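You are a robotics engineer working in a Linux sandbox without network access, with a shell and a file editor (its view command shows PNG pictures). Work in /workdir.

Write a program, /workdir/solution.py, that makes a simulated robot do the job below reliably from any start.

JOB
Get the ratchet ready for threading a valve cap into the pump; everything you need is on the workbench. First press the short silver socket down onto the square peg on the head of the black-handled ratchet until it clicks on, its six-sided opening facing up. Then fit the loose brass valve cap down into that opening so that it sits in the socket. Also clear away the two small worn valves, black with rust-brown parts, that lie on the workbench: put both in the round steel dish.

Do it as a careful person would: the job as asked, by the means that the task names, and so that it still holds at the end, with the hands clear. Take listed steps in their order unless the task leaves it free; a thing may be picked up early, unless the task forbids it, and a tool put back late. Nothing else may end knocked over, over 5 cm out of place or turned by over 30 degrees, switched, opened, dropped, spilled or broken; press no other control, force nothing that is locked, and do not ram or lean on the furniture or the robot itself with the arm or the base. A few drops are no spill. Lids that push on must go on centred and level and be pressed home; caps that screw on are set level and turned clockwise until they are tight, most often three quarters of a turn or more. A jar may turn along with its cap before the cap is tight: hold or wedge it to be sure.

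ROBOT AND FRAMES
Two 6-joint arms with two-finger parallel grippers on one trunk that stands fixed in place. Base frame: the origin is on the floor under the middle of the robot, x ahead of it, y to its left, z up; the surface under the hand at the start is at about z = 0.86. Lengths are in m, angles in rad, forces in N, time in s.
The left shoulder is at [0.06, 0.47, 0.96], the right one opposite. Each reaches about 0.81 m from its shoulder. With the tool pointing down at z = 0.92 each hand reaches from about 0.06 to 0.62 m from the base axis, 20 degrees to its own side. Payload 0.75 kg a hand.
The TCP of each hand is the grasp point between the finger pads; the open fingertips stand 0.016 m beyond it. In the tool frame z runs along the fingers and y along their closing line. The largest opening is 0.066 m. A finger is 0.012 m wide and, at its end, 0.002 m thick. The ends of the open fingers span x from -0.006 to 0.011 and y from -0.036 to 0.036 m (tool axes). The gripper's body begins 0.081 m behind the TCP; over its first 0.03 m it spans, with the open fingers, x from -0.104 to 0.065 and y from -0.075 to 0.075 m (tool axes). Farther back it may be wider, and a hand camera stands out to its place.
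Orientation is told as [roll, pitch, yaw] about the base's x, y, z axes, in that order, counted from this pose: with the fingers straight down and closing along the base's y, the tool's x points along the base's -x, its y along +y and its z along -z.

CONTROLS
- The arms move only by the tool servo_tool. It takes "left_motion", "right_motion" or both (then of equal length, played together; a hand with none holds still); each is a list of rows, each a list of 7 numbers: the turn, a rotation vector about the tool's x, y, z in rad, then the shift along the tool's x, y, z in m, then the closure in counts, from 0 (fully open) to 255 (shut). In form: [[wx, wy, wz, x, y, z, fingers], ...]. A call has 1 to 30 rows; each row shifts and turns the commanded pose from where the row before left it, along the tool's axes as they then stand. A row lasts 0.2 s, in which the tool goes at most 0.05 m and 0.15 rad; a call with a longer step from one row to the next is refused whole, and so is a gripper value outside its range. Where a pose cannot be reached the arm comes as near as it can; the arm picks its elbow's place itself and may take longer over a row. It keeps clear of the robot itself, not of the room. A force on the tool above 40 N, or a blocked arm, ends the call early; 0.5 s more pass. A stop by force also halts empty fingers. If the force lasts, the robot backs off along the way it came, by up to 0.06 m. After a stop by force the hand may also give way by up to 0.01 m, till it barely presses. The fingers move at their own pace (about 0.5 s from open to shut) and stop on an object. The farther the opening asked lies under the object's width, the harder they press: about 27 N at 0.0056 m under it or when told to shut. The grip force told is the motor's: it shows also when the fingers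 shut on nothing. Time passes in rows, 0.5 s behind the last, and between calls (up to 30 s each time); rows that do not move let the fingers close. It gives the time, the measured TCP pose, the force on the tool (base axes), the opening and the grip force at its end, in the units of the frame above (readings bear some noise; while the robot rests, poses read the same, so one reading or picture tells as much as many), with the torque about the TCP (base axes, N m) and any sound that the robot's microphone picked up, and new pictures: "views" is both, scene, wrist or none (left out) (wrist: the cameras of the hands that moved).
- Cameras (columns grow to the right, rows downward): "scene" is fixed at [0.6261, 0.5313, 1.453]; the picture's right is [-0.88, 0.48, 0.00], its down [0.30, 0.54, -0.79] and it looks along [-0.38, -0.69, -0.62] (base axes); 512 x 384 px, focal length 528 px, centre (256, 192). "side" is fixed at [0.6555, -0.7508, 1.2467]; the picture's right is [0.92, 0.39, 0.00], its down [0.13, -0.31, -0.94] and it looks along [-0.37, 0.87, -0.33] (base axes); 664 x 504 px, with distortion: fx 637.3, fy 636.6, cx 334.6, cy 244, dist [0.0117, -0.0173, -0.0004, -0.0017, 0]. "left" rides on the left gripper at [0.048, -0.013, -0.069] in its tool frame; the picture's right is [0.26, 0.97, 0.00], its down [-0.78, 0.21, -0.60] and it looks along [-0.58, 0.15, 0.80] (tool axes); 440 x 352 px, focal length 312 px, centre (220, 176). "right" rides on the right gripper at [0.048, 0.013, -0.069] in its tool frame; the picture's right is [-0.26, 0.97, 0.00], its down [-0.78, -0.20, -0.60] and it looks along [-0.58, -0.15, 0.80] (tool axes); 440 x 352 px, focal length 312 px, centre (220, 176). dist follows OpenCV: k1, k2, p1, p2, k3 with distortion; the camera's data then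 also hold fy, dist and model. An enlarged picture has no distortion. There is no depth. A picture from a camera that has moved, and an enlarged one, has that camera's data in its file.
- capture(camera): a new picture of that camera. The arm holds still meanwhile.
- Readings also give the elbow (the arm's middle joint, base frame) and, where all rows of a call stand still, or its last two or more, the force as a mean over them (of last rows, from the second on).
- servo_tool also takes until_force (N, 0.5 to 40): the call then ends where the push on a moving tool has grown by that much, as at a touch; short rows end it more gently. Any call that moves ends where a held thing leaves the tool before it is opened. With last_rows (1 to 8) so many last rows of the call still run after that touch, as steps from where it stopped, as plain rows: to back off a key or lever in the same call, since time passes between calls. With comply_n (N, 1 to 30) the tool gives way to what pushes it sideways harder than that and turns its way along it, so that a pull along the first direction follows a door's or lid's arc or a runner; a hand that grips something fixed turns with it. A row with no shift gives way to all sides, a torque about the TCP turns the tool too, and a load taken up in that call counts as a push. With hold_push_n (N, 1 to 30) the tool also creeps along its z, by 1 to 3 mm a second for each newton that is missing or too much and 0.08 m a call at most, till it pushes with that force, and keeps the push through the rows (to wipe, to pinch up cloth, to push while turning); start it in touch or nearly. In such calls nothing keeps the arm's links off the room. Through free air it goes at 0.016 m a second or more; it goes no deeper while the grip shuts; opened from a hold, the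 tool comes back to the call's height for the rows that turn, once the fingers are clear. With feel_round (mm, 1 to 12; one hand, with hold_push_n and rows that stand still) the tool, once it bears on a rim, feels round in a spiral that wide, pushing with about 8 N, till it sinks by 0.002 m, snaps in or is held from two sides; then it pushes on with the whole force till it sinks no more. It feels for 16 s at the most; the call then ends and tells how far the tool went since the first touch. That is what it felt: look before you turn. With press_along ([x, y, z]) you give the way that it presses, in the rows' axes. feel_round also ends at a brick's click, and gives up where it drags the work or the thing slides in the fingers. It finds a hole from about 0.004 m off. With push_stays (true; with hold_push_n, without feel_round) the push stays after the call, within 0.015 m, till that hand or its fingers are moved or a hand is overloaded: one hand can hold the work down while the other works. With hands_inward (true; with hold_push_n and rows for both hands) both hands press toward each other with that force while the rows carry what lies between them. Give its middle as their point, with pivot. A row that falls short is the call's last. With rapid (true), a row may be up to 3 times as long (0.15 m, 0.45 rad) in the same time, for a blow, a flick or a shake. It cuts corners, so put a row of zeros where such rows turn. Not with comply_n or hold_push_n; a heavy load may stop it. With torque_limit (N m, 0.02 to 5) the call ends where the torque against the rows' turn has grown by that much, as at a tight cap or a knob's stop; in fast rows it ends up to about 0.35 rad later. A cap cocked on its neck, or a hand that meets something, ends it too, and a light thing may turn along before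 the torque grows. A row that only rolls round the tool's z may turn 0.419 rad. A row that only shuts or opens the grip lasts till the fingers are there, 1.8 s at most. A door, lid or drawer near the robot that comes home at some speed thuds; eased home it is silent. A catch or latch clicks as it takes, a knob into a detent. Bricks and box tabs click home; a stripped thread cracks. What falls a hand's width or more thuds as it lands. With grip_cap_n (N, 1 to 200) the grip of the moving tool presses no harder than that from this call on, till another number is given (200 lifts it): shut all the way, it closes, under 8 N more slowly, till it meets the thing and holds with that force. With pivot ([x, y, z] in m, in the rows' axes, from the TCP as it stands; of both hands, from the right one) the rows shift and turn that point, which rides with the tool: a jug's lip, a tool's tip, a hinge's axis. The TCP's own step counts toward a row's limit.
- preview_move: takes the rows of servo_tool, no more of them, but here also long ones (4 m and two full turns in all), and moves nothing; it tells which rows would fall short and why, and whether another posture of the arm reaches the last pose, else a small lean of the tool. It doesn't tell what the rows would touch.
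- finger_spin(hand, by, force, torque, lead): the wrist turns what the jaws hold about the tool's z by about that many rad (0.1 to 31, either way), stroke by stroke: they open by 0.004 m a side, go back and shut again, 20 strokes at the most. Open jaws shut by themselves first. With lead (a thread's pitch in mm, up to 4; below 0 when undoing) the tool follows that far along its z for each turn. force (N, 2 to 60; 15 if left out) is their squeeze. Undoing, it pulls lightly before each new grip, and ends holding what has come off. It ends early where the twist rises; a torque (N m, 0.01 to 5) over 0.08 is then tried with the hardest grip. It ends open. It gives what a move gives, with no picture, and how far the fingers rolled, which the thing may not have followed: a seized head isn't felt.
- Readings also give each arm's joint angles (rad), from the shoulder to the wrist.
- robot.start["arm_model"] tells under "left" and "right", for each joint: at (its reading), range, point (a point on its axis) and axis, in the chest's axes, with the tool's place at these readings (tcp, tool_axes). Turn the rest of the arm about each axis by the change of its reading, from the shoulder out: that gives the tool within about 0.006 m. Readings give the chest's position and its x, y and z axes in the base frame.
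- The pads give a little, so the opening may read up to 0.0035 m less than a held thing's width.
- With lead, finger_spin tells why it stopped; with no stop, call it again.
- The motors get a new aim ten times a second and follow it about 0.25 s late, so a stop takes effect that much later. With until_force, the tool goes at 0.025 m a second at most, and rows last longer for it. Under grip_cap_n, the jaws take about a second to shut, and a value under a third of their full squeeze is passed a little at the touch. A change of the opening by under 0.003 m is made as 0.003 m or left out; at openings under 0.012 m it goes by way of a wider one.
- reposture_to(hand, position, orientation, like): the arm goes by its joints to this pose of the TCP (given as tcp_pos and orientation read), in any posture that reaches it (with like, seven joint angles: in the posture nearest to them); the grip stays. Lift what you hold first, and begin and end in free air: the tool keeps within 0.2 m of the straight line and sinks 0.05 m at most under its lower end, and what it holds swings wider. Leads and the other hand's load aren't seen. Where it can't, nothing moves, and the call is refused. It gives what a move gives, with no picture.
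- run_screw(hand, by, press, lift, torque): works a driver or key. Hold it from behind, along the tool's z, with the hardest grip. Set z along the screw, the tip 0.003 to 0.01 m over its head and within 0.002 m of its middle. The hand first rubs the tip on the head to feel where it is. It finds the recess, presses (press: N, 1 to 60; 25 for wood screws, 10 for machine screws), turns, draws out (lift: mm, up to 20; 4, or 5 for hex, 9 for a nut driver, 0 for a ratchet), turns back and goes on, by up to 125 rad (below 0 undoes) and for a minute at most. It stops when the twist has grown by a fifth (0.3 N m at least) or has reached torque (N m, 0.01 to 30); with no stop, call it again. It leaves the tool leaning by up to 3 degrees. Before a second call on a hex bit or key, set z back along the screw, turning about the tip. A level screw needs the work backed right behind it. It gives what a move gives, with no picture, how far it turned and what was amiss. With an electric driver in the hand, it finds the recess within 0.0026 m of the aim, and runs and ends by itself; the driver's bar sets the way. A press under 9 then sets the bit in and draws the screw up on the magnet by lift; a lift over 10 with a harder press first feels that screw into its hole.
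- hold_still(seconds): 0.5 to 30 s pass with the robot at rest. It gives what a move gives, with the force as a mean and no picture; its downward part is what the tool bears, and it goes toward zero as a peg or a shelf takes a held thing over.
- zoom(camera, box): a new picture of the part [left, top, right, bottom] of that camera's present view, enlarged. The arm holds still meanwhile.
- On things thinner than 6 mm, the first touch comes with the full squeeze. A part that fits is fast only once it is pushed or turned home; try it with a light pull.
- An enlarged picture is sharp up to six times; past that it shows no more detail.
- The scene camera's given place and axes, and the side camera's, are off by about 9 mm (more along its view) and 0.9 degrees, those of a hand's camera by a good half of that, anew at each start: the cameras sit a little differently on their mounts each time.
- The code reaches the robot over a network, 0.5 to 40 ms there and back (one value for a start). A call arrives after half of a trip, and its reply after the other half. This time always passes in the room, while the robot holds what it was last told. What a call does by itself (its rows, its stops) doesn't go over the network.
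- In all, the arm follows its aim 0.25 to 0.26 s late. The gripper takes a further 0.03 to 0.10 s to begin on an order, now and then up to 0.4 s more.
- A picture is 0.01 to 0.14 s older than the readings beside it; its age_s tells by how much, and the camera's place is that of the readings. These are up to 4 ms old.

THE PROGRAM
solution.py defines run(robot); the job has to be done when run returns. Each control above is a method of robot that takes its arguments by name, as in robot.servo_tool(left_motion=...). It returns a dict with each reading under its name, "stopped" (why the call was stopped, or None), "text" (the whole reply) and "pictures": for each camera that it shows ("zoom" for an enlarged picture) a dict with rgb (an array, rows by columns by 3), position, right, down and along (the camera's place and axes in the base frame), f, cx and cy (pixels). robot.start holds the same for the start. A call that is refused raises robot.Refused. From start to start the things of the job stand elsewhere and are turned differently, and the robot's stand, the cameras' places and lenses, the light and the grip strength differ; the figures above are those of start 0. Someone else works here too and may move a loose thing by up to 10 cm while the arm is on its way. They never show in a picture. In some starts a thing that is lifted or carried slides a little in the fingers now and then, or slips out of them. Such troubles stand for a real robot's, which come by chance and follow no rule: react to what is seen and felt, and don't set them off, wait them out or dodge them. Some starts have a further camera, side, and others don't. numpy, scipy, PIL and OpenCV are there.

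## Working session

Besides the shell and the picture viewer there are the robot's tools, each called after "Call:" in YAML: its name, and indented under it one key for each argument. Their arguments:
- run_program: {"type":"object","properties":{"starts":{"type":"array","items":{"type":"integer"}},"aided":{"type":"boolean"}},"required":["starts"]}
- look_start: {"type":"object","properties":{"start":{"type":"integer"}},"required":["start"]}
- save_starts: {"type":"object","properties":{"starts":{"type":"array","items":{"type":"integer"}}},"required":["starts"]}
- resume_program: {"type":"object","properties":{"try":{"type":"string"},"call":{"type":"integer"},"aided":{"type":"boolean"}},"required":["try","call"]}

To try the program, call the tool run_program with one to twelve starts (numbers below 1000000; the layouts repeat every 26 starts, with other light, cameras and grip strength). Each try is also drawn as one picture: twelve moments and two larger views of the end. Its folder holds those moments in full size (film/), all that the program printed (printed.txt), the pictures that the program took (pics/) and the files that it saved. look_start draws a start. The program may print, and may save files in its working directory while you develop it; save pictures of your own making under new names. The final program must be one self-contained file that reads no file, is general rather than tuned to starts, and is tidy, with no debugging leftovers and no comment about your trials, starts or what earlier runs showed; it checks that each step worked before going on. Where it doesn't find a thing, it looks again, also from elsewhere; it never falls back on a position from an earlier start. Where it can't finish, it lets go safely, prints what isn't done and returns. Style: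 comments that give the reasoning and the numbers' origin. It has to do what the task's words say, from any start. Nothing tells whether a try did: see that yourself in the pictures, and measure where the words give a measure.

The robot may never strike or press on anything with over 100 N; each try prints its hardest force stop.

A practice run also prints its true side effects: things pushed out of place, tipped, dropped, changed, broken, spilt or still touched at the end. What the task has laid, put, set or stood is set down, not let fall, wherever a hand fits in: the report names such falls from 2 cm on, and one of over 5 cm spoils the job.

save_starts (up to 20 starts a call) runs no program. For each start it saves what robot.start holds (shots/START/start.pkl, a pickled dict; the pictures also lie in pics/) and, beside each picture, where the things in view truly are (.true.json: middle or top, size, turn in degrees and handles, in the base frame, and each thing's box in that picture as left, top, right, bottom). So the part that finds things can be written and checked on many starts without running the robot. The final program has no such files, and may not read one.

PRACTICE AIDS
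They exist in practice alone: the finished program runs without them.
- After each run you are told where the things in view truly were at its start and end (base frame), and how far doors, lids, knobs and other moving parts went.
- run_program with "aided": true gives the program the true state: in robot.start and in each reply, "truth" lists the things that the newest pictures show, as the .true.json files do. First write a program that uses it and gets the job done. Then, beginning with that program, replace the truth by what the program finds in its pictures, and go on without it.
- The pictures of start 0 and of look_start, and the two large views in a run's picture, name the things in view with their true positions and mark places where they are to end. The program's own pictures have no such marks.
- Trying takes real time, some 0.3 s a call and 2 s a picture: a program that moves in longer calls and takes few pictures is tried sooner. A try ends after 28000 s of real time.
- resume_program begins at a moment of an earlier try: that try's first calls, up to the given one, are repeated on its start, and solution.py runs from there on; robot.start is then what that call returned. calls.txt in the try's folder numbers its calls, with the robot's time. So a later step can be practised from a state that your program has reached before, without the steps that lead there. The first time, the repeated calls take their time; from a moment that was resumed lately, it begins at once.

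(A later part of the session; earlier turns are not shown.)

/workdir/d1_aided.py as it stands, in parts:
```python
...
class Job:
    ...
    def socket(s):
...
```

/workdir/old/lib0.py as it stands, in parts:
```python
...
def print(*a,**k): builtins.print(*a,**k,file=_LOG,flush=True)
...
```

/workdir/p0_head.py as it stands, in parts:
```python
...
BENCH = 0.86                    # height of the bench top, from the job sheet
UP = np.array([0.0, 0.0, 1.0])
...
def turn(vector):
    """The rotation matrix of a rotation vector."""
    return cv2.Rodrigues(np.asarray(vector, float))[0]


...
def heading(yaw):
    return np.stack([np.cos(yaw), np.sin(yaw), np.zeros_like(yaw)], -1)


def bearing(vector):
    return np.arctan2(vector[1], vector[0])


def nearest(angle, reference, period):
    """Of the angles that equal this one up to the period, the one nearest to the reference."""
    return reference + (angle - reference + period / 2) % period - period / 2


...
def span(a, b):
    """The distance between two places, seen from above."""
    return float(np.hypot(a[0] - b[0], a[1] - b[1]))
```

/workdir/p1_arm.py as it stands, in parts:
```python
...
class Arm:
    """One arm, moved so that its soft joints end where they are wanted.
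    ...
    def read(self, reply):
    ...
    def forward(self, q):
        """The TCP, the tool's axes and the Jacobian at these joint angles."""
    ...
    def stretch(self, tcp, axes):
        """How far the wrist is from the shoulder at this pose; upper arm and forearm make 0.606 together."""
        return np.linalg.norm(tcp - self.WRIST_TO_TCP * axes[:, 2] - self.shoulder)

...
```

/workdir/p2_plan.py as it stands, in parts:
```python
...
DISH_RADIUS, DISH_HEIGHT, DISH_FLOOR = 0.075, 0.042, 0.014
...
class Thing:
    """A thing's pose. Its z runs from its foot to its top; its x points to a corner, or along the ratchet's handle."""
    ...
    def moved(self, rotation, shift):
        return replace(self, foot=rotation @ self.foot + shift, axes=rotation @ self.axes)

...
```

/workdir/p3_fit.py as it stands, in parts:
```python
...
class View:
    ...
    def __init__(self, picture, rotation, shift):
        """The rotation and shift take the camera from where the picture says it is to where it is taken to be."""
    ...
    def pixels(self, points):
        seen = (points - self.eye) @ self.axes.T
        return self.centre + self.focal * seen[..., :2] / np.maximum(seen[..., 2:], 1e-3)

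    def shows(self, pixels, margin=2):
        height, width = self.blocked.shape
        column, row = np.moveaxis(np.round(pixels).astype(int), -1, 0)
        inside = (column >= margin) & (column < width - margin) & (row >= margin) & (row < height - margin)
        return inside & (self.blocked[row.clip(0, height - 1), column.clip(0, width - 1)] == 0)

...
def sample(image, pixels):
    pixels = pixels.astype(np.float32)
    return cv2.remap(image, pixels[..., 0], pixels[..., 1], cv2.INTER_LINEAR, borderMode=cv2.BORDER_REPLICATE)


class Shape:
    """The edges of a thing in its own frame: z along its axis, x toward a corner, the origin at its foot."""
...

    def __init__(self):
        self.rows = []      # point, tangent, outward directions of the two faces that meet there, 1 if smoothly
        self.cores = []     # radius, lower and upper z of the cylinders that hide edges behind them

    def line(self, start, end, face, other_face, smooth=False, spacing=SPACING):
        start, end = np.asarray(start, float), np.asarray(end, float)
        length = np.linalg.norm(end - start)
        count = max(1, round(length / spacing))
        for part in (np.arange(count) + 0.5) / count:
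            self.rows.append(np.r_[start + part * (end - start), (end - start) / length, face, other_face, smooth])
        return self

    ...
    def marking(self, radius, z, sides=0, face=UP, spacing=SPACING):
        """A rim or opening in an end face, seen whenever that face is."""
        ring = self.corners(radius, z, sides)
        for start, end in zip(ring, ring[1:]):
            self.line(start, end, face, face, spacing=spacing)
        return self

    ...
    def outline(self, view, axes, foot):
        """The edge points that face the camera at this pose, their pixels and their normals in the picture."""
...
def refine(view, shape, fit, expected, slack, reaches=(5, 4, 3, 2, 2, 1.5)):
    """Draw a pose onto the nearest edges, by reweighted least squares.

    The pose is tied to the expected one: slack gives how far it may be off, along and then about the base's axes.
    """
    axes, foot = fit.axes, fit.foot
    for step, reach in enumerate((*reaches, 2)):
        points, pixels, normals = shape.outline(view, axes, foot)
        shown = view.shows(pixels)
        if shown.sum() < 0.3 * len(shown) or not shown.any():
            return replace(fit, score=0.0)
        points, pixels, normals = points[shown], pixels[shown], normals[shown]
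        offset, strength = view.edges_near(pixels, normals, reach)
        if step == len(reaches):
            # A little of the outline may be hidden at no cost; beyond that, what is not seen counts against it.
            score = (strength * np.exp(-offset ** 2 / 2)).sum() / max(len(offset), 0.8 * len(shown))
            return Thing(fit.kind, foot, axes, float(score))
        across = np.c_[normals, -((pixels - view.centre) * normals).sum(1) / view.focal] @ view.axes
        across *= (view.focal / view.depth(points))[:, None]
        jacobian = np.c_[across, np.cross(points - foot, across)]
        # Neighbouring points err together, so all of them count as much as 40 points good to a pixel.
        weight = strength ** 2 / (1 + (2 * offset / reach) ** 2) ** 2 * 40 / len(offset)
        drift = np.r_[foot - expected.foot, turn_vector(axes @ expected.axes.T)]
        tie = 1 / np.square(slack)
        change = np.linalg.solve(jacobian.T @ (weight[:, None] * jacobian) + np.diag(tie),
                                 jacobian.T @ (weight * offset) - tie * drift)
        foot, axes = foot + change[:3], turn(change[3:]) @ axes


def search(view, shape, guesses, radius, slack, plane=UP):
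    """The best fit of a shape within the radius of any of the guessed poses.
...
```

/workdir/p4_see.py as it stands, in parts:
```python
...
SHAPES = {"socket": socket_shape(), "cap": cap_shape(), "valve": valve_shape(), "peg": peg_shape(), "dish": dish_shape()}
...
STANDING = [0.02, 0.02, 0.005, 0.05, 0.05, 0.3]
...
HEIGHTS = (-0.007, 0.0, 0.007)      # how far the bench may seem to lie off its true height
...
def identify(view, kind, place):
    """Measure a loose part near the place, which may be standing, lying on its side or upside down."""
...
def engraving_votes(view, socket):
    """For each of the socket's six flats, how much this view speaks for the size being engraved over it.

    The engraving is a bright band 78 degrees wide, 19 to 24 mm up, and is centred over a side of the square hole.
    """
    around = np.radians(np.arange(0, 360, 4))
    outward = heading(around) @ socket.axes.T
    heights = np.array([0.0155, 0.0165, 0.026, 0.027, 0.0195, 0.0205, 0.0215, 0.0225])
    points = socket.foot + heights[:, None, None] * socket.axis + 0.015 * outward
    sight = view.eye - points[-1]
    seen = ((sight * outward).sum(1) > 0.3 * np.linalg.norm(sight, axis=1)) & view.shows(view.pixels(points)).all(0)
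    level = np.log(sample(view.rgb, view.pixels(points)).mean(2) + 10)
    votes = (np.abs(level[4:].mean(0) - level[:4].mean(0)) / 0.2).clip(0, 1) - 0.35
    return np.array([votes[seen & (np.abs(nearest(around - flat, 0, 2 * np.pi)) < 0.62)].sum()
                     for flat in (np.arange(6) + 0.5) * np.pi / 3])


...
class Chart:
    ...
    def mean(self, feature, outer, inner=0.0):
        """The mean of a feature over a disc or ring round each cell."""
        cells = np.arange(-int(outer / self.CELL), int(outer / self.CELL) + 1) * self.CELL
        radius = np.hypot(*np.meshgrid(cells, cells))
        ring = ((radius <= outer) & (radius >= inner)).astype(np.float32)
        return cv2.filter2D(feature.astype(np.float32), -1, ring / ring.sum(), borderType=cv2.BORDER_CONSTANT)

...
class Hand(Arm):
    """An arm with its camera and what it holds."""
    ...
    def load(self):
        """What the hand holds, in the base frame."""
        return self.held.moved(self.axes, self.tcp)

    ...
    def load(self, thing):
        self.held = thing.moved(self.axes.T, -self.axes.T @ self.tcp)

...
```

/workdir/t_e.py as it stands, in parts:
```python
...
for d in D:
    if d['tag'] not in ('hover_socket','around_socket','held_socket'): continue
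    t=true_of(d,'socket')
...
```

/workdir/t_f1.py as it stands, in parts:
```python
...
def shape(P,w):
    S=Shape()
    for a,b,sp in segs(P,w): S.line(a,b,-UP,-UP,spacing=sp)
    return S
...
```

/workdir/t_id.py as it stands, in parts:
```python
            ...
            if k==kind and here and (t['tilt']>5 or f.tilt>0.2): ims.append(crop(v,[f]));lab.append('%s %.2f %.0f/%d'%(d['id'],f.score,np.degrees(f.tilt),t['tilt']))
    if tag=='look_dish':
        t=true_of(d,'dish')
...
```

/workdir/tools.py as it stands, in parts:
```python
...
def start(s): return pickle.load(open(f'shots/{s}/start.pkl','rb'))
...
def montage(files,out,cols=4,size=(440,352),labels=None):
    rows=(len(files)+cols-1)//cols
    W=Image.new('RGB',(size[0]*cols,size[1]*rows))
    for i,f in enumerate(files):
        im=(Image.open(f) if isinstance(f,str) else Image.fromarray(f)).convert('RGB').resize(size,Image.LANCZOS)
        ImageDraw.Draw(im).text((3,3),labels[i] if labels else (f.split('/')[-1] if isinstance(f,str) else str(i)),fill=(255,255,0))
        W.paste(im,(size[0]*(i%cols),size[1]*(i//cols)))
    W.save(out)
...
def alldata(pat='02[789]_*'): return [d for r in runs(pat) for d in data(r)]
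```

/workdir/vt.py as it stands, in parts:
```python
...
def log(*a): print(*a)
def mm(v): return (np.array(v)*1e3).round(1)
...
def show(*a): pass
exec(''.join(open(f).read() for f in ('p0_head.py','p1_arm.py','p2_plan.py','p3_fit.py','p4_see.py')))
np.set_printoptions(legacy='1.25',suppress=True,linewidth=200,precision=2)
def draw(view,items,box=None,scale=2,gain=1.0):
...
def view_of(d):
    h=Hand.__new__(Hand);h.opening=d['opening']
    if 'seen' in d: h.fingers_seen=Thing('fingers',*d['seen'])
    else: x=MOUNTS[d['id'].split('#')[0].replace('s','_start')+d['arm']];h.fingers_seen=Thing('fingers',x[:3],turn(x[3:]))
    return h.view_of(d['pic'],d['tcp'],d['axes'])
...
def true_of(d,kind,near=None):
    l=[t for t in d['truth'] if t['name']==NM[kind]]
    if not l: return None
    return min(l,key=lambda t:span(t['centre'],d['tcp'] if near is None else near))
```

```bash
cd /workdir && cat > t_v.py <<'E'
exec(open('vt.py').read())
D=[d for d in alldata() if d['tag'] in('hover_socket','around_socket')]
for d in D:
    t=true_of(d,'socket')
    if not t or t['tilt']>10 or span(t['centre'],d['tcp'])>0.04: continue
    v=view_of(d);c=np.array(t['centre']);f=identify(v,'socket',np.r_[c[:2],BENCH])
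    vo=engraving_votes(v,f);az=np.degrees(f.yaw)+30+60*np.arange(6)
    rel=nearest(az-t['yaw'],0,360)
    k=vo.argmax();look=nearest(np.degrees(bearing(v.eye-f.foot))-t['yaw'],0,360)
    print(d['id'],d['tag'][:3],'%.2f'%f.score,'look %4.0f'%look,'best at %4.0f'%rel[k],np.round(vo[np.argsort(rel)],1))
E
python3 t_v.py; grep -h -i "sound\|snap" runs/029_start10/calls.txt | cut -c1-300 | head -5; grep -h -B9 "^TRY" runs/029_start1[12]/log.txt | grep -v hover | cut -c1-60 | awk 'NR<42'
```

```text
027s2#4 hov 0.54 look  -39 best at -156 [0. 0. 0. 0. 0. 0.]
027s2#5 aro 0.58 look  -44 best at  -97 [ 0.   5.8 -0.7 -0.3  0.   0. ]
028s3#11 hov 0.42 look  133 best at   30 [-0.3  0.   0.   0.  -2.  -2.9]
028s3#12 aro 0.44 look  132 best at  148 [-0.4  0.   0.   0.  -2.   0.8]
028s4#11 hov 0.49 look   68 best at   31 [ 0.   0.   0.   0.  -0.9 -0.1]
028s4#12 aro 0.63 look   70 best at   91 [ 0.   0.   0.   1.8  2.  -0.6]
029s10#11 hov 0.53 look  126 best at   30 [ 0.   0.   0.   0.  -2.  -3.1]
029s10#12 aro 0.62 look  128 best at   31 [-0.1  0.   0.   0.  -1.8 -1.3]
029s11#4 hov 0.49 look  128 best at  -28 [ 0.   0.   0.   0.  -2.8 -3. ]
029s11#5 aro 0.60 look  131 best at  -30 [-0.4  0.   0.   0.  -1.9 -0.4]
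029s12#4 hov 0.57 look    6 best at  -26 [ 0.   0.   2.3  1.1 -0.4  0. ]
029s12#5 aro 0.45 look    8 best at   34 [ 0.   0.   3.4  4.6 -0.   0. ]
029s12#20 hov 0.57 look    8 best at  -27 [ 0.   0.   4.5  0.2 -0.3  0. ]
029s12#21 aro 0.44 look    9 best at  -26 [0.  0.  3.6 3.2 1.4 0. ]
029s13#4 hov 0.57 look    9 best at  -94 [ 0.   0.  -0.4 -2.8 -0.   0. ]
029s13#5 aro 0.63 look    8 best at  -94 [ 0.   0.  -0.5 -0.9 -0.6  0. ]
029s14#4 hov 0.53 look    8 best at  -96 [ 0.   0.  -1.3 -3.5 -0.4  0. ]
029s14#5 aro 0.64 look    8 best at  -93 [ 0.   0.  -0.1 -1.  -0.3  0. ]
029s17#4 hov 0.53 look   72 best at   27 [ 0.   0.   0.   0.5 -3.5 -0.5]
029s17#5 aro 0.64 look   73 best at  -32 [ 0.   0.   0.  -0.1 -0.3 -0.9]
029s18#4 hov 0.54 look -172 best at   92 [-2.8  0.   0.   0.   0.  -2.6]
029s18#5 aro 0.62 look -170 best at  -87 [ 0.2  1.3  0.   0.   0.  -2.1]
029s5#11 hov 0.58 look -169 best at -150 [2.1 1.3 0.  0.  0.  1.3]
029s5#12 aro 0.62 look -169 best at -151 [5.5 1.5 0.  0.  0.  2. ]
029s6#4 hov 0.45 look -165 best at  -92 [ 1.1  1.3  0.   0.   0.  -0.5]
029s6#5 aro 0.49 look -163 best at -155 [ 1.  -0.4  0.   0.   0.  -0.6]
029s7#4 hov 0.50 look  -45 best at  -91 [ 0.   6.5  0.2 -0.9  0.   0. ]
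029s7#5 aro 0.56 look  -44 best at  -88 [ 0.   7.2  0.3 -0.3  0.   0. ]
029s8#4 hov 0.43 look -103 best at  -88 [1.2 9.7 1.3 0.  0.  0. ]
029s8#5 aro 0.42 look -102 best at -152 [7.8 3.  0.  0.  0.  1.4]
029s9#11 hov 0.50 look -176 best at  151 [1.2 1.3 0.  0.  0.  1.6]
029s9#12 aro 0.51 look -173 best at -151 [ 4.3  1.6  0.   0.   0.  -0.2]
  inhand change [-0.3 -1.3  0.4] tilt 19 peg moved [0. 0. 0.
     low along -2.6 across -0.8 z 1.5 [0.5, -2.9, 11.9] Fals
     slide along 0.5 across -1.2 z 2.0 [-8.5, 16.8, 1.9] Fal
     slide along 3.1 across -1.2 z -0.5 [-9.9, 18.8, 1.4] Fa
     up along 5.0 across -0.5 z 0.1 [-8.5, 17.4, 0.8] False
     up along 3.7 across -2.1 z -3.3 [-10.5, 16.5, -1.2] Fal
     up along 3.7 across -2.5 z -6.1 [-10.0, 17.6, -3.9] Fal
     up along 3.6 across -2.4 z -6.9 [-10.8, 17.9, -2.8] Fal
TRY 0 depth -6.9 true z -8.5 rel [ 1. -1.] relyaw -0.3 tilt 
--
  inhand change [-1.3  8.   2. ] tilt 18 peg moved [0. 0. 0.
     low along -3.0 across -0.4 z -0.1 [-1.1, -0.2, 9.6] Fal
     slide along 1.4 across -0.5 z 0.8 [-8.2, 15.9, 4.8] Fal
     slide along 5.2 across 0.0 z 1.8 [-8.1, 15.9, 4.0] Fals
     up along 5.4 across -0.7 z 0.9 [-7.5, 13.5, 3.5] False
     up along 6.4 across -0.1 z 1.0 [-6.9, 13.4, 3.1] False
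     up along 6.6 across 0.1 z 0.5 [-6.5, 13.7, 3.0] False
     up along 7.1 across 0.3 z 0.1 [-7.0, 16.2, 4.3] False
TRY 0 depth 0.1 true z 0.5 rel [-1. -1.] relyaw 28.4 tilt 4 
  inhand change [-5.9 -2.   0.1] tilt 17 peg moved [0. 0. 0.
     low along -4.4 across -0.2 z -0.5 [0.2, 0.3, 6.7] False
     slide along 0.8 across -0.3 z 0.8 [-7.1, 16.5, 3.7] Fal
     slide along 4.7 across -0.7 z 0.8 [-7.6, 16.6, 3.9] Fal
     up along 5.0 across -0.7 z 0.7 [-6.7, 14.2, 1.6] False
     up along 6.3 across -0.6 z 0.9 [-5.5, 14.0, 3.0] False
     up along 6.7 across -0.5 z 0.5 [-5.9, 14.7, 3.3] False
     up along 7.4 across -0.1 z 0.7 [-6.1, 15.5, 3.2] False
TRY 1 depth 0.7 true z 0.5 rel [-1.  0.] relyaw -31.5 tilt 3
  inhand change [10.9 -3.6 -0.2] tilt 17 peg moved [0. 0. 0.
     low along -2.7 across -1.2 z 0.0 [0.6, -0.1, 7.3] False
     slide along 0.2 across -0.8 z 0.7 [-8.7, 13.7, 1.7] Fal
     slide along 4.9 across 0.7 z 1.0 [-8.9, 15.0, 2.3] Fals
     up along 4.8 across -0.8 z -0.1 [-10.1, 14.8, 2.5] Fals
     up along 4.6 across -1.2 z -0.6 [-9.4, 16.2, 2.3] False
     up along 4.6 across -2.1 z -1.5 [-10.0, 14.1, 1.8] Fals
     up along 4.8 across -2.5 z -2.6 [-9.9, 14.9, 0.3] False
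TRY 2 depth -2.6 true z -1.5 rel [ 1. -4.] relyaw -2.5 tilt 
  inhand change [-4.9  4.8  0.1] tilt 11 peg moved [0. 0. 0.
     low along -3.2 across -0.6 z 0.7 [0.5, -2.8, 7.7] False
     slide along 0.2 across -1.0 z 1.3 [-6.0, 13.7, 3.5] Fal
     slide along 4.7 across -1.4 z 1.1 [-6.3, 16.0, 3.1] Fal
```

```bash
cd /workdir && cat > t_v2.py <<'E'
exec(open('vt.py').read())
D=[d for d in alldata() if d['tag'] in('hover_socket','around_socket')]
ims=[];lab=[]
for d in D:
    t=true_of(d,'socket')
    if not t or t['tilt']>10 or span(t['centre'],d['tcp'])>0.04: continue
    v=view_of(d);c=np.array(t['centre']);f=identify(v,'socket',np.r_[c[:2],BENCH])
    look=nearest(np.degrees(bearing(v.eye-f.foot))-t['yaw'],0,360)
    _,px,_=SHAPES['socket'].outline(v,f.axes,f.foot);cc=(px.min(0)+px.max(0))/2;h=np.ptp(px,axis=0).max()*0.55
    b=np.r_[cc-h,cc+h];ims.append(draw(v,[],b,200/(2*h),1.0));lab.append(d['id']+' look %d'%look)
montage(ims,'m.png',8,(200,200),lab)
E
python3 t_v2.py
```

```text
(no output)
```

View /workdir/m.png

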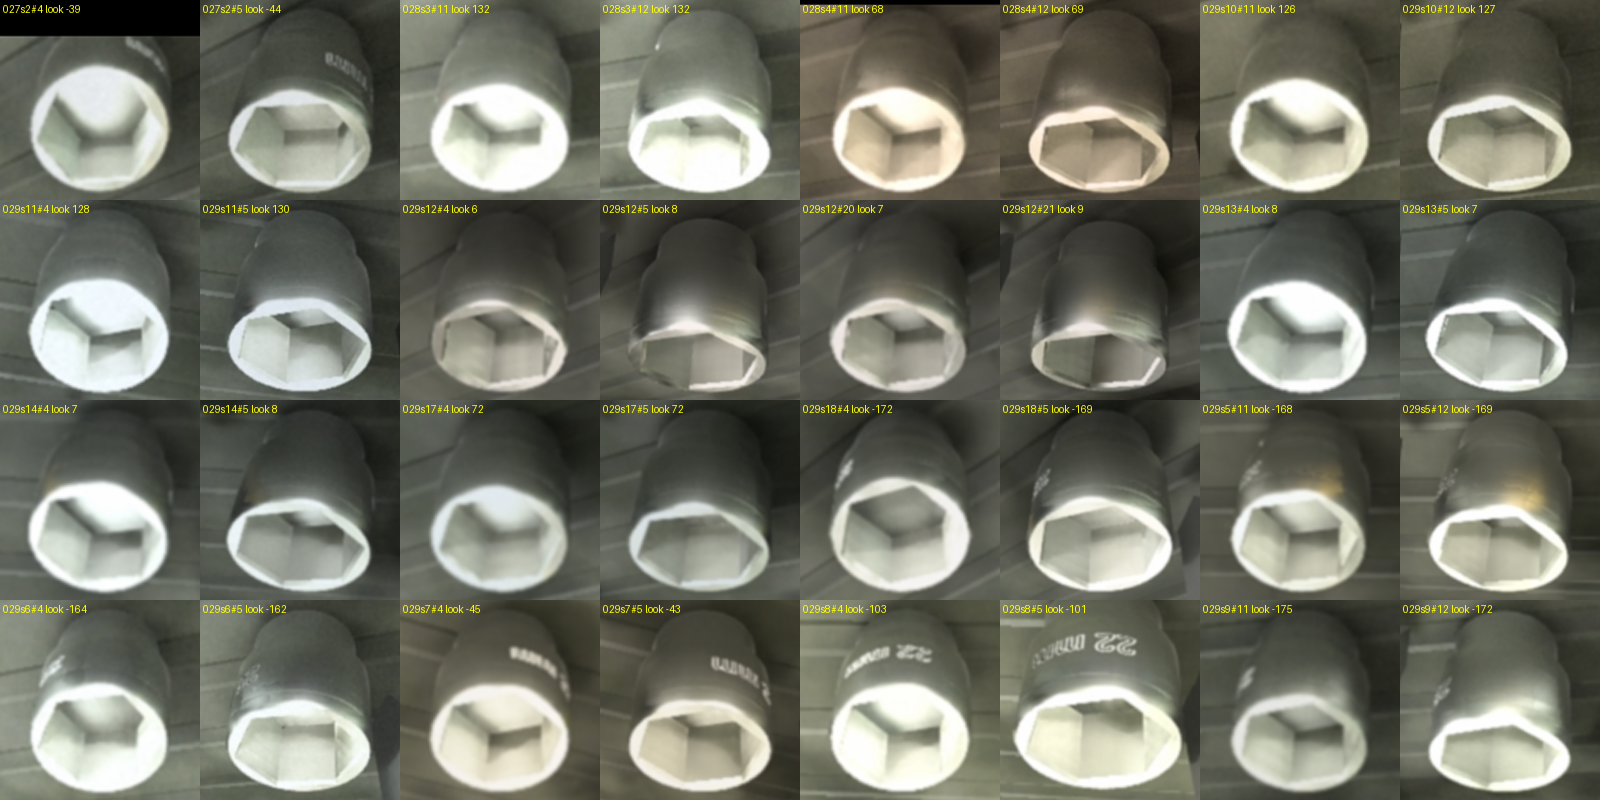

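```bash
cd /workdir && cat > t_v3.py <<'E'
exec(open('vt.py').read())
import os
if not os.path.exists('sockv.pkl'):
    L=[]
    for d in alldata():
        if d['tag'] not in('hover_socket','around_socket','held_socket'): continue
        t=true_of(d,'socket')
        if not t or t['tilt']>10 or span(t['centre'],d['tcp'])>0.04: continue
        v=view_of(d);c=np.array(t['centre']);f=identify(v,'socket',np.r_[c[:2],c[2]-0.016])
        k=round(float(nearest(np.radians(t['yaw'])-f.yaw,0,2*np.pi))/(np.pi/3))
        L.append((d,f.foot,f.axes@turn(k*np.pi/3*UP),f.score))
    pickle.dump(L,open('sockv.pkl','wb'))
L=pickle.load(open('sockv.pkl','rb'));ims=[];lab=[]
for d,foot,axes,sc in L:
    v=view_of(d);s=Thing('socket',foot,axes)
    around=np.radians(np.arange(-180,180,2));outward=heading(around)@axes.T;hs=np.arange(0.032,0.010,-0.0005)
    P=foot+hs[:,None,None]*s.axis+0.015*outward;sight=v.eye-P
    seen=((sight*outward).sum(-1)>0.2*np.linalg.norm(sight,axis=-1))&v.shows(v.pixels(P))
    im=sample(v.rgb,v.pixels(P))*seen[...,None]*1.3;ims.append(im.clip(0,255).astype(np.uint8));lab.append(d['id']+' '+d['tag'][:3])
montage(ims,'m.png',4,(360,88),lab)
E
python3 t_v3.py
```

```text
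(no output)
```

View /workdir/m.png

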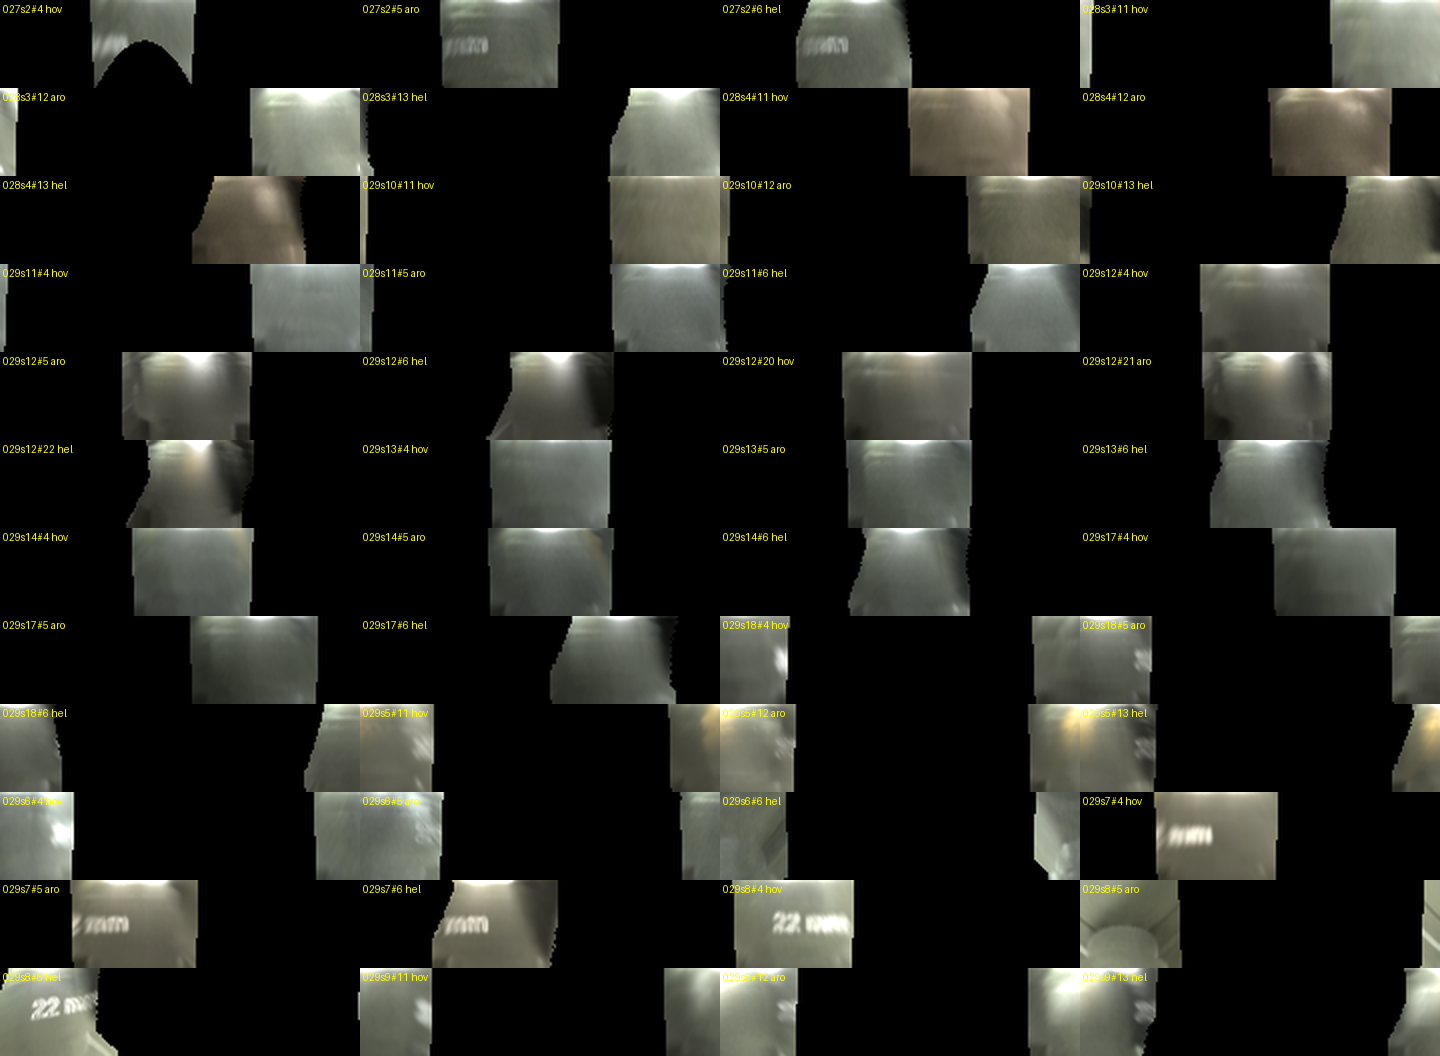

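```bash
cd /workdir && python3 - <<'E'
s=open('p4_see.py').read()
old=s[s.index("    heights = np.array([0.0155"):s.index("    return np.array([votes[seen")]
new='''    heights = np.array([0.0155, 0.0165, 0.0255, 0.0265, 0.0195, 0.0205, 0.0215, 0.0225])
    points = socket.foot + heights[:, None, None] * socket.axis + 0.015 * outward
    sight = view.eye - points[-1]
    seen = ((sight * outward).sum(1) > 0.25 * np.linalg.norm(sight, axis=1)) & view.shows(view.pixels(points)).all(0)
    level = np.log(sample(view.rgb, view.pixels(points)).mean(2) + 10)
    # Unlike a highlight, the band is brighter than what lies both above and below it.
    ridge = level[4:].mean(0) - np.maximum(level[:2].mean(0), level[2:4].mean(0))
    votes = (ridge / 0.1).clip(0, 1) - 0.2
'''
open('p4_see.py','w').write(s.replace(old,new))
E
cat > t_v4.py <<'E'
exec(open('vt.py').read())
for d,foot,axes,sc in pickle.load(open('sockv.pkl','rb')):
    if d['tag']=='held_socket':continue
    v=view_of(d);s=Thing('socket',foot,axes);vo=engraving_votes(v,s)
    print(d['id'],'look %4.0f'%nearest(np.degrees(bearing(v.eye-foot)-s.yaw),0,360),'true flat %.1f'%vo[4],'others max %.1f'%np.delete(vo,4).max(), vo.round(0))
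h=Hand.__new__(Hand)
class R: start=start(0)
a=Arm(R,'left')
for e in (-0.3,-0.1,0,0.1,0.2,0.3,0.5,1): t,ax,_=a.forward(np.array([0.8,0.5,e,0,1,0]));print(e,round(a.stretch(t,ax),4),end='; ')
print(a.ranges)
E
python3 t_v4.py; grep -i "snap\|sound\|hear" -r runs/029_start10/calls.txt runs/029_start10/printed.txt | cut -c1-400 | head -3; tail -3 runs/029_start10/calls.txt | cut -c1-200
```

```text
027s2#4 look  -33 true flat 1.6 others max 0.0 [-0.  0.  0.  0.  2. -0.]
027s2#5 look  -37 true flat 8.0 others max 0.0 [-1.  0.  0.  0.  8. -1.]
028s3#11 look  132 true flat 0.0 others max 0.0 [ 0. -3. -4. -1.  0.  0.]
028s3#12 look  134 true flat 0.0 others max 0.0 [ 0. -3. -4. -1.  0.  0.]
028s4#11 look   67 true flat 0.0 others max 0.0 [-3. -3. -0.  0.  0.  0.]
028s4#12 look   69 true flat 0.0 others max 0.0 [-3. -4. -1.  0.  0.  0.]
029s10#11 look  127 true flat 0.0 others max 0.0 [ 0. -3. -3. -0.  0.  0.]
029s10#12 look  127 true flat 0.0 others max 0.0 [ 0. -3. -4. -1.  0.  0.]
029s11#4 look  127 true flat 0.0 others max 0.0 [ 0. -2. -3. -0.  0.  0.]
029s11#5 look  130 true flat 0.0 others max 0.0 [ 0. -3. -4. -1.  0.  0.]
029s12#4 look    3 true flat -0.0 others max 0.0 [-4. -1.  0.  0. -0. -3.]
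029s12#5 look    4 true flat 0.0 others max 0.0 [-4. -1.  0.  0.  0. -2.]
029s12#20 look    4 true flat 0.0 others max 0.0 [-4. -1.  0.  0.  0. -3.]
029s12#21 look    6 true flat 0.0 others max 0.0 [-4. -1.  0.  0.  0. -3.]
029s13#4 look   13 true flat 0.0 others max 0.0 [-3. -0.  0.  0.  0. -3.]
029s13#5 look   12 true flat 0.0 others max 0.0 [-4. -1.  0.  0.  0. -3.]
029s14#4 look   14 true flat 0.0 others max 0.0 [-4. -1.  0.  0.  0. -2.]
029s14#5 look   12 true flat 0.0 others max 0.2 [-3.  0.  0.  0.  0. -3.]
029s17#4 look   75 true flat 0.0 others max 0.0 [-2. -4. -1.  0.  0.  0.]
029s17#5 look   74 true flat 0.0 others max 0.0 [-3. -4. -1.  0.  0.  0.]
029s18#4 look -175 true flat 1.6 others max 0.0 [ 0.  0. -2. -1.  2.  0.]
029s18#5 look -173 true flat 2.4 others max 0.0 [ 0.  0. -3. -1.  2.  0.]
029s5#11 look -169 true flat 1.7 others max 0.0 [ 0.  0. -3. -1.  2.  0.]
029s5#12 look -168 true flat 2.2 others max 0.0 [ 0.  0. -3. -2.  2.  0.]
029s6#4 look -163 true flat 2.4 others max 0.0 [ 0.  0. -2. -0.  2.  0.]
029s6#5 look -158 true flat -0.0 others max 0.0 [ 0.  0. -2. -4. -0.  0.]
029s7#4 look  -44 true flat 9.5 others max 0.5 [-1.  0.  0.  0. 10.  1.]
029s7#5 look  -46 true flat 9.8 others max 0.0 [-1.  0.  0.  0. 10. -0.]
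029s8#4 look -105 true flat 12.4 others max 2.4 [ 0.  0.  0.  1. 12.  2.]
029s8#5 look  140 true flat -2.0 others max 0.0 [ 0.  0. -1. -4. -2.  0.]
029s9#11 look -176 true flat 2.4 others max 0.0 [ 0.  0. -3. -1.  2.  0.]
029s9#12 look -172 true flat 3.0 others max 0.0 [ 0.  0. -3. -2.  3.  0.]
-0.3 0.5871; -0.1 0.599; 0 0.6027; 0.1 0.605; 0.2 0.6057; 0.3 0.6049; 0.5 0.5987; 1 0.5575; [[-3.05  3.05]
 [-1.82  1.22]
 [ 0.03  3.11]
 [-3.05  3.05]
 [-1.83  2.2 ]
 [-3.05  3.05]]
156 176.3 s servo_tool
157 177.7 s servo_tool
158 177.7 s capture
```

```bash
cd /workdir && grep -rih "snap" runs/*/printed.txt runs/*/log.txt 2>/dev/null | cut -c1-600 | sort | uniq -c | sort -rn | head -4; grep -rih "SETBACK" runs/02*/log.txt | cut -c1-200 | grep -v moved | head; python3 -c "
from tools import *
print(start(0)['text'][-500:]); print([k for k in start(0)])"
```

```text
      1 press ([0.367, 0.039, 0.898], -83.0, 0) [0.367, 0.039, 0.887] -0.1 bottom [  7.   -3.3 -10.1] clock: 41.5 | heard: snap
SETBACK stopped in row 4 (left hand): the held thing left the tool; the commanded pose is now the measured one [array([0.3708, 0.004 , 0.9565])] 59.8
SETBACK stopped in row 1 (left hand): the held thing left the tool; the commanded pose is now the measured one [array([0.3677, 0.0072, 0.9572])] 90.9
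SETBACK stopped in row 3 (left hand): the held thing left the tool; the commanded pose is now the measured one [array([0.4522, 0.0636, 0.9329])] 26.2
SETBACK stopped in row 8 (right hand): the held thing left the tool; the commanded pose is now the measured one [array([ 0.4204, -0.1366,  0.953 ])] 166.0
SETBACK stopped in row 1 (left hand): the force on the tool passed its limit at 40 N (the readings are from after the stop); the commanded pose is now the measured one [array([ 0.3246, -0.0116,  0.912
ngles: [0.869, 0.082, 0.0, 1.375, 0.002, 1.696, 0.867]
left_elbow: [0.114, 0.4059, 1.2539]
right_tcp_pos: [0.2752, -0.0922, 1.0874]
right_orientation: [-0.012, 0.005, 0.0]
right_contact_force: [0.2, -0.6, 0.9]
right_ft_torque: [-0.02, 0.0, -0.03]
right_opening: 0.0659
right_grip_force: 0.1
right_joint angles: [1.052, 0.29, 0.0, 1.091, 0.0, 1.775, 1.051]
right_elbow: [0.1308, -0.3459, 1.2302]
chest position: [0.0, 0.0, 0.9601]
chest axes: [[1.0, -0.0002, 0.0], [0.0002, 1.0, 0.0], [0.0, 0.0, 1.0]]
['stopped', 'text', 'clock', 'left_tcp_pos', 'left_orientation', 'left_contact_force', 'left_ft_torque', 'left_opening', 'left_grip_force', 'left_joint angles', 'left_elbow', 'right_tcp_pos', 'right_orientation', 'right_contact_force', 'right_ft_torque', 'right_opening', 'right_grip_force', 'right_joint angles', 'right_elbow', 'chest position', 'chest axes', 'pictures', 'arm_model']
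```

```bash
cd /workdir && cat > t_d.py <<'E'
exec(open('vt.py').read())
def arc(half):
    s=Shape();ring=DISH_RADIUS*heading(np.linspace(-half,half,25))+DISH_HEIGHT*UP
    for a,b in zip(ring,ring[1:]): s.line(a,b,UP,UP,spacing=0.003)
    return s
A=arc(1.4);ims=[];lab=[]
for d in alldata():
    if d['tag']!='look_dish': continue
    t=true_of(d,'dish')
    v=view_of(d);yaw=bearing(-d['axes'][:,0])
    if t and span(t['centre'],d['tcp'])<0.05:
        c=np.r_[t['centre'][:2],BENCH];g=[Thing('dish',c+l*UP,turn(yaw*UP)) for l in HEIGHTS]
        f=search(v,A,g,0.03,[0.02,0.02,0.005,0.05,0.05,0.01])
        fs=[search(v,A,[x.moved(np.eye(3),0.07*heading(a)) for x in g],0.02,[0.02,0.02,0.005,0.05,0.05,0.01]) for a in np.arange(4)*1.57]
        print(d['id'],'%.2f'%f.score,mm(f.foot-c),'displaced',[(round(x.score,2),round(span(x.foot,c)*1e3)) for x in fs])
        SHAPES['dish']=A;ims.append(draw(v,[f],scale=1));lab.append(d['id'])
    else:
        c=np.r_[d['tcp'][:2],BENCH];g=[Thing('dish',c+l*UP,turn(yaw*UP)) for l in HEIGHTS];print(d['id'],'no dish %.2f'%search(v,A,g,0.03,STANDING).score)
montage(ims[:12],'m.png',4,(330,264),lab)
E
python3 t_d.py
```

```text
028s3#29 0.65 [-0.3  5.1  1.5] displaced [(0.18, 41), (0.0, 75), (0.2, 49), (0.14, 52)]
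028s3#35 0.63 [0.  4.4 1.3] displaced [(0.16, 45), (0.09, 88), (0.12, 48), (0.21, 60)]
028s4#32 no dish 0.36
028s4#38 0.66 [ 0.3 -8.  -1.1] displaced [(0.17, 41), (0.17, 117), (0.15, 55), (0.22, 47)]
028s4#44 0.28 [ -1.7 -21.9   6.9] displaced [(0.12, 55), (0.23, 80), (0.0, 68), (0.18, 59)]
029s10#28 0.54 [10.9  2.4 -0.1] displaced [(0.16, 31), (0.16, 42), (0.17, 48), (0.26, 65)]
029s10#34 no dish 0.09
029s11#33 0.71 [0.7 0.  0.7] displaced [(0.2, 76), (0.19, 78), (0.2, 54), (0.24, 51)]
029s11#39 0.45 [-1.8 -5.3 -0.6] displaced [(0.17, 35), (0.28, 68), (0.15, 86), (0.22, 49)]
029s12#52 0.47 [11.3  0.1 -0.2] displaced [(0.14, 41), (0.0, 52), (0.15, 66), (0.17, 66)]
029s12#58 0.17 [-29.4 -16.8  -4.6] displaced [(0.0, 46), (0.0, 79), (0.0, 58), (0.2, 54)]
029s13#28 0.49 [ 3.5 -1.6 -0.8] displaced [(0.13, 39), (0.0, 59), (0.17, 45), (0.17, 53)]
029s13#34 no dish 0.22
029s14#27 no dish 0.28
029s14#33 0.50 [ 2.6  6.  -0.9] displaced [(0.22, 33), (0.19, 41), (0.1, 48), (0.24, 62)]
029s14#39 0.42 [-2.5  2.6 -0.2] displaced [(0.28, 111), (0.13, 54), (0.22, 48), (0.13, 65)]
029s17#24 no dish 0.12
029s17#30 no dish 0.21
029s18#29 0.57 [1.2 0.  0.6] displaced [(0.16, 48), (0.11, 96), (0.15, 43), (0.14, 48)]
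029s18#35 0.00 [-1.3  7.2  0. ] displaced [(0.0, 36), (0.0, 32), (0.11, 80), (0.21, 46)]
029s5#34 0.65 [4.2 3.2 0.9] displaced [(0.14, 34), (0.17, 79), (0.17, 42), (0.17, 48)]
029s5#40 0.38 [2.3 0.2 0.7] displaced [(0.2, 74), (0.19, 44), (0.1, 82), (0.22, 48)]
029s6#23 0.50 [7.  6.7 1.2] displaced [(0.18, 58), (0.13, 50), (0.18, 43), (0.19, 54)]
029s6#29 no dish 0.16
029s6#35 0.48 [ 8.8  7.5 -4.4] displaced [(0.0, 52), (0.0, 50), (0.16, 42), (0.17, 56)]
029s6#41 0.25 [  8.4 -26.3  -9. ] displaced [(0.0, 61), (0.12, 110), (0.16, 81), (0.2, 45)]
029s7#21 0.70 [1.3 1.3 0.3] displaced [(0.2, 47), (0.14, 37), (0.2, 42), (0.22, 49)]
029s7#27 0.40 [0.1 0.5 0.3] displaced [(0.16, 62), (0.22, 119), (0.19, 81), (0.27, 53)]
029s8#24 0.51 [4.3 1.8 1.6] displaced [(0.13, 38), (0.13, 72), (0.14, 54), (0.17, 52)]
029s8#30 0.00 [ 7.9 14.5 -7. ] displaced [(0.0, 34), (0.16, 33), (0.0, 47), (0.17, 57)]
```

View /workdir/m.png

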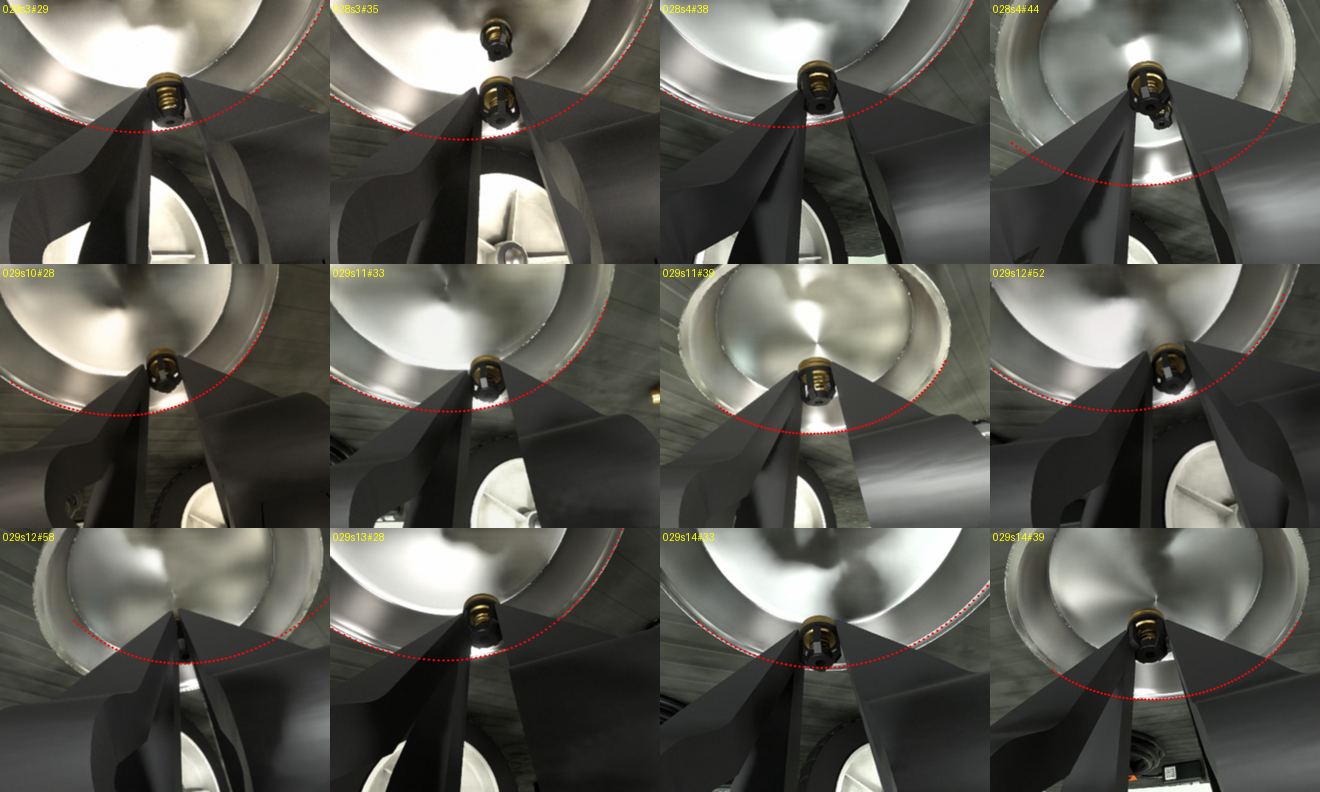

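```bash
cd /workdir && python3 - <<'E'
s=open('p3_fit.py').read()
s=s.replace('''    def __init__(self):
        self.rows = [] ''','''    def __init__(self, in_view=0.8):
        self.in_view = in_view      # the part of its outline that has to be in view for a full score
        self.rows = [] ''')
s=s.replace("if shown.sum() < 0.3 * len(shown) or not shown.any():","if shown.sum() <= 0.4 * shape.in_view * len(shown):")
s=s.replace("max(len(offset), 0.8 * len(shown))","max(len(offset), shape.in_view * len(shown))")
s=s.replace("# A little of the outline may be hidden at no cost; beyond that, what is not seen counts against it.","# Some of the outline may be hidden at no cost; beyond that, what is not seen counts against it.")
open('p3_fit.py','w').write(s)
E
cat > t_d.py <<'E'
exec(open('vt.py').read())
D=[d for d in alldata() if d['tag']=='look_dish']
for r in (0.050,0.052,0.053,0.054,0.055,0.056,0.058):
  A=Shape(0.35).marking(DISH_RADIUS,DISH_HEIGHT,spacing=0.004).marking(r,DISH_FLOOR,spacing=0.004);S=[];N=[];E=[]
  for d in D:
    t=true_of(d,'dish');v=view_of(d)
    if t and span(t['centre'],d['tcp'])<0.05:
        c=np.r_[t['centre'][:2],BENCH];g=[Thing('dish',c+l*UP) for l in HEIGHTS]
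        f=search(v,A,g,0.03,STANDING);S.append(f.score);E.append(span(f.foot,c))
        if r==0.054: N+=[(x.score) for x in [search(v,A,[x.moved(np.eye(3),0.07*heading(a)) for x in g],0.02,STANDING) for a in np.arange(4)*1.57] if span(x.foot,c)>0.025]
  print(r,np.percentile(S,[0,10,50,90]),mm(np.percentile(E,[50,90,100])),N and np.percentile(N,[50,90,100]))
E
python3 t_d.py
```

```text
0.05 [0.23 0.28 0.33 0.44] [ 4.4 12.3 17.8] []
0.052 [0.25 0.29 0.36 0.44] [ 5.  10.6 15.1] []
0.053 [0.26 0.3  0.36 0.45] [ 5.8 11.2 12.6] []
0.054 [0.29 0.31 0.37 0.45] [ 4.4  8.5 10.5] [0.2  0.28 0.36]
0.055 [0.28 0.29 0.38 0.46] [ 6.4  9.3 11.1] []
0.056 [0.3  0.32 0.39 0.49] [5.2 8.3 9. ] []
0.058 [0.3  0.35 0.41 0.49] [ 5.   8.9 12.5] []
```

```bash
cd /workdir && cat > t_d.py <<'E'
exec(open('vt.py').read())
D=[d for d in alldata() if d['tag']=='look_dish']
V=[(view_of(d),np.r_[true_of(d,'dish')['centre'][:2],BENCH]) for d in D if true_of(d,'dish') and span(true_of(d,'dish')['centre'],d['tcp'])<0.05]
for rr,r,z in [(0.075,None,0),(0.075,0.060,0.004),(0.075,0.062,0.004),(0.075,0.064,0.004),(0.075,0.058,0.014),(0.075,0.060,0.014),(0.075,0.062,0.014),(0.075,0.064,0.014)]:
  A=Shape(0.3).marking(rr,DISH_HEIGHT,spacing=0.004);S=[];N=[];E=[];ims=[]
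  if r: A.marking(r,z,spacing=0.004)
  for v,c in V:
        g=[Thing('dish',c+l*UP) for l in HEIGHTS]
        f=search(v,A,g,0.03,STANDING);S.append(f.score);E.append(span(f.foot,c))
        N+=[(x.score) for x in [search(v,A,[x.moved(np.eye(3),0.07*heading(a)) for x in g],0.02,STANDING) for a in np.arange(2)*3.14] if span(x.foot,c)>0.025]
  print(r,z,np.percentile(S,[0,10,50,90]),mm(np.percentile(E,[50,90,100])),N and np.percentile(N,[50,90,100]))
E
python3 t_d.py
```

```text
None 0 [0.27 0.46 0.64 0.77] [ 3.9 11.1 14.2] [0.18 0.27 0.41]
0.06 0.004 [0.24 0.31 0.39 0.47] [ 5.1  9.8 13.2] [0.22 0.33 0.47]
0.062 0.004 [0.24 0.3  0.36 0.48] [4.5 8.5 9.7] [0.21 0.34 0.39]
0.064 0.004 [0.26 0.31 0.39 0.5 ] [ 5.4 11.6 14.4] [0.2  0.34 0.4 ]
0.058 0.014 [0.3  0.36 0.46 0.5 ] [ 5.4 10.4 12.5] [0.2  0.3  0.38]
0.06 0.014 [0.36 0.38 0.45 0.51] [4.8 7.6 9.1] [0.19 0.31 0.38]
0.062 0.014 [0.37 0.42 0.58 0.71] [ 4.   9.  12.8] [0.19 0.28 0.34]
0.064 0.014 [0.36 0.4  0.54 0.59] [4.3 6.5 9.1] [0.2  0.28 0.35]
```

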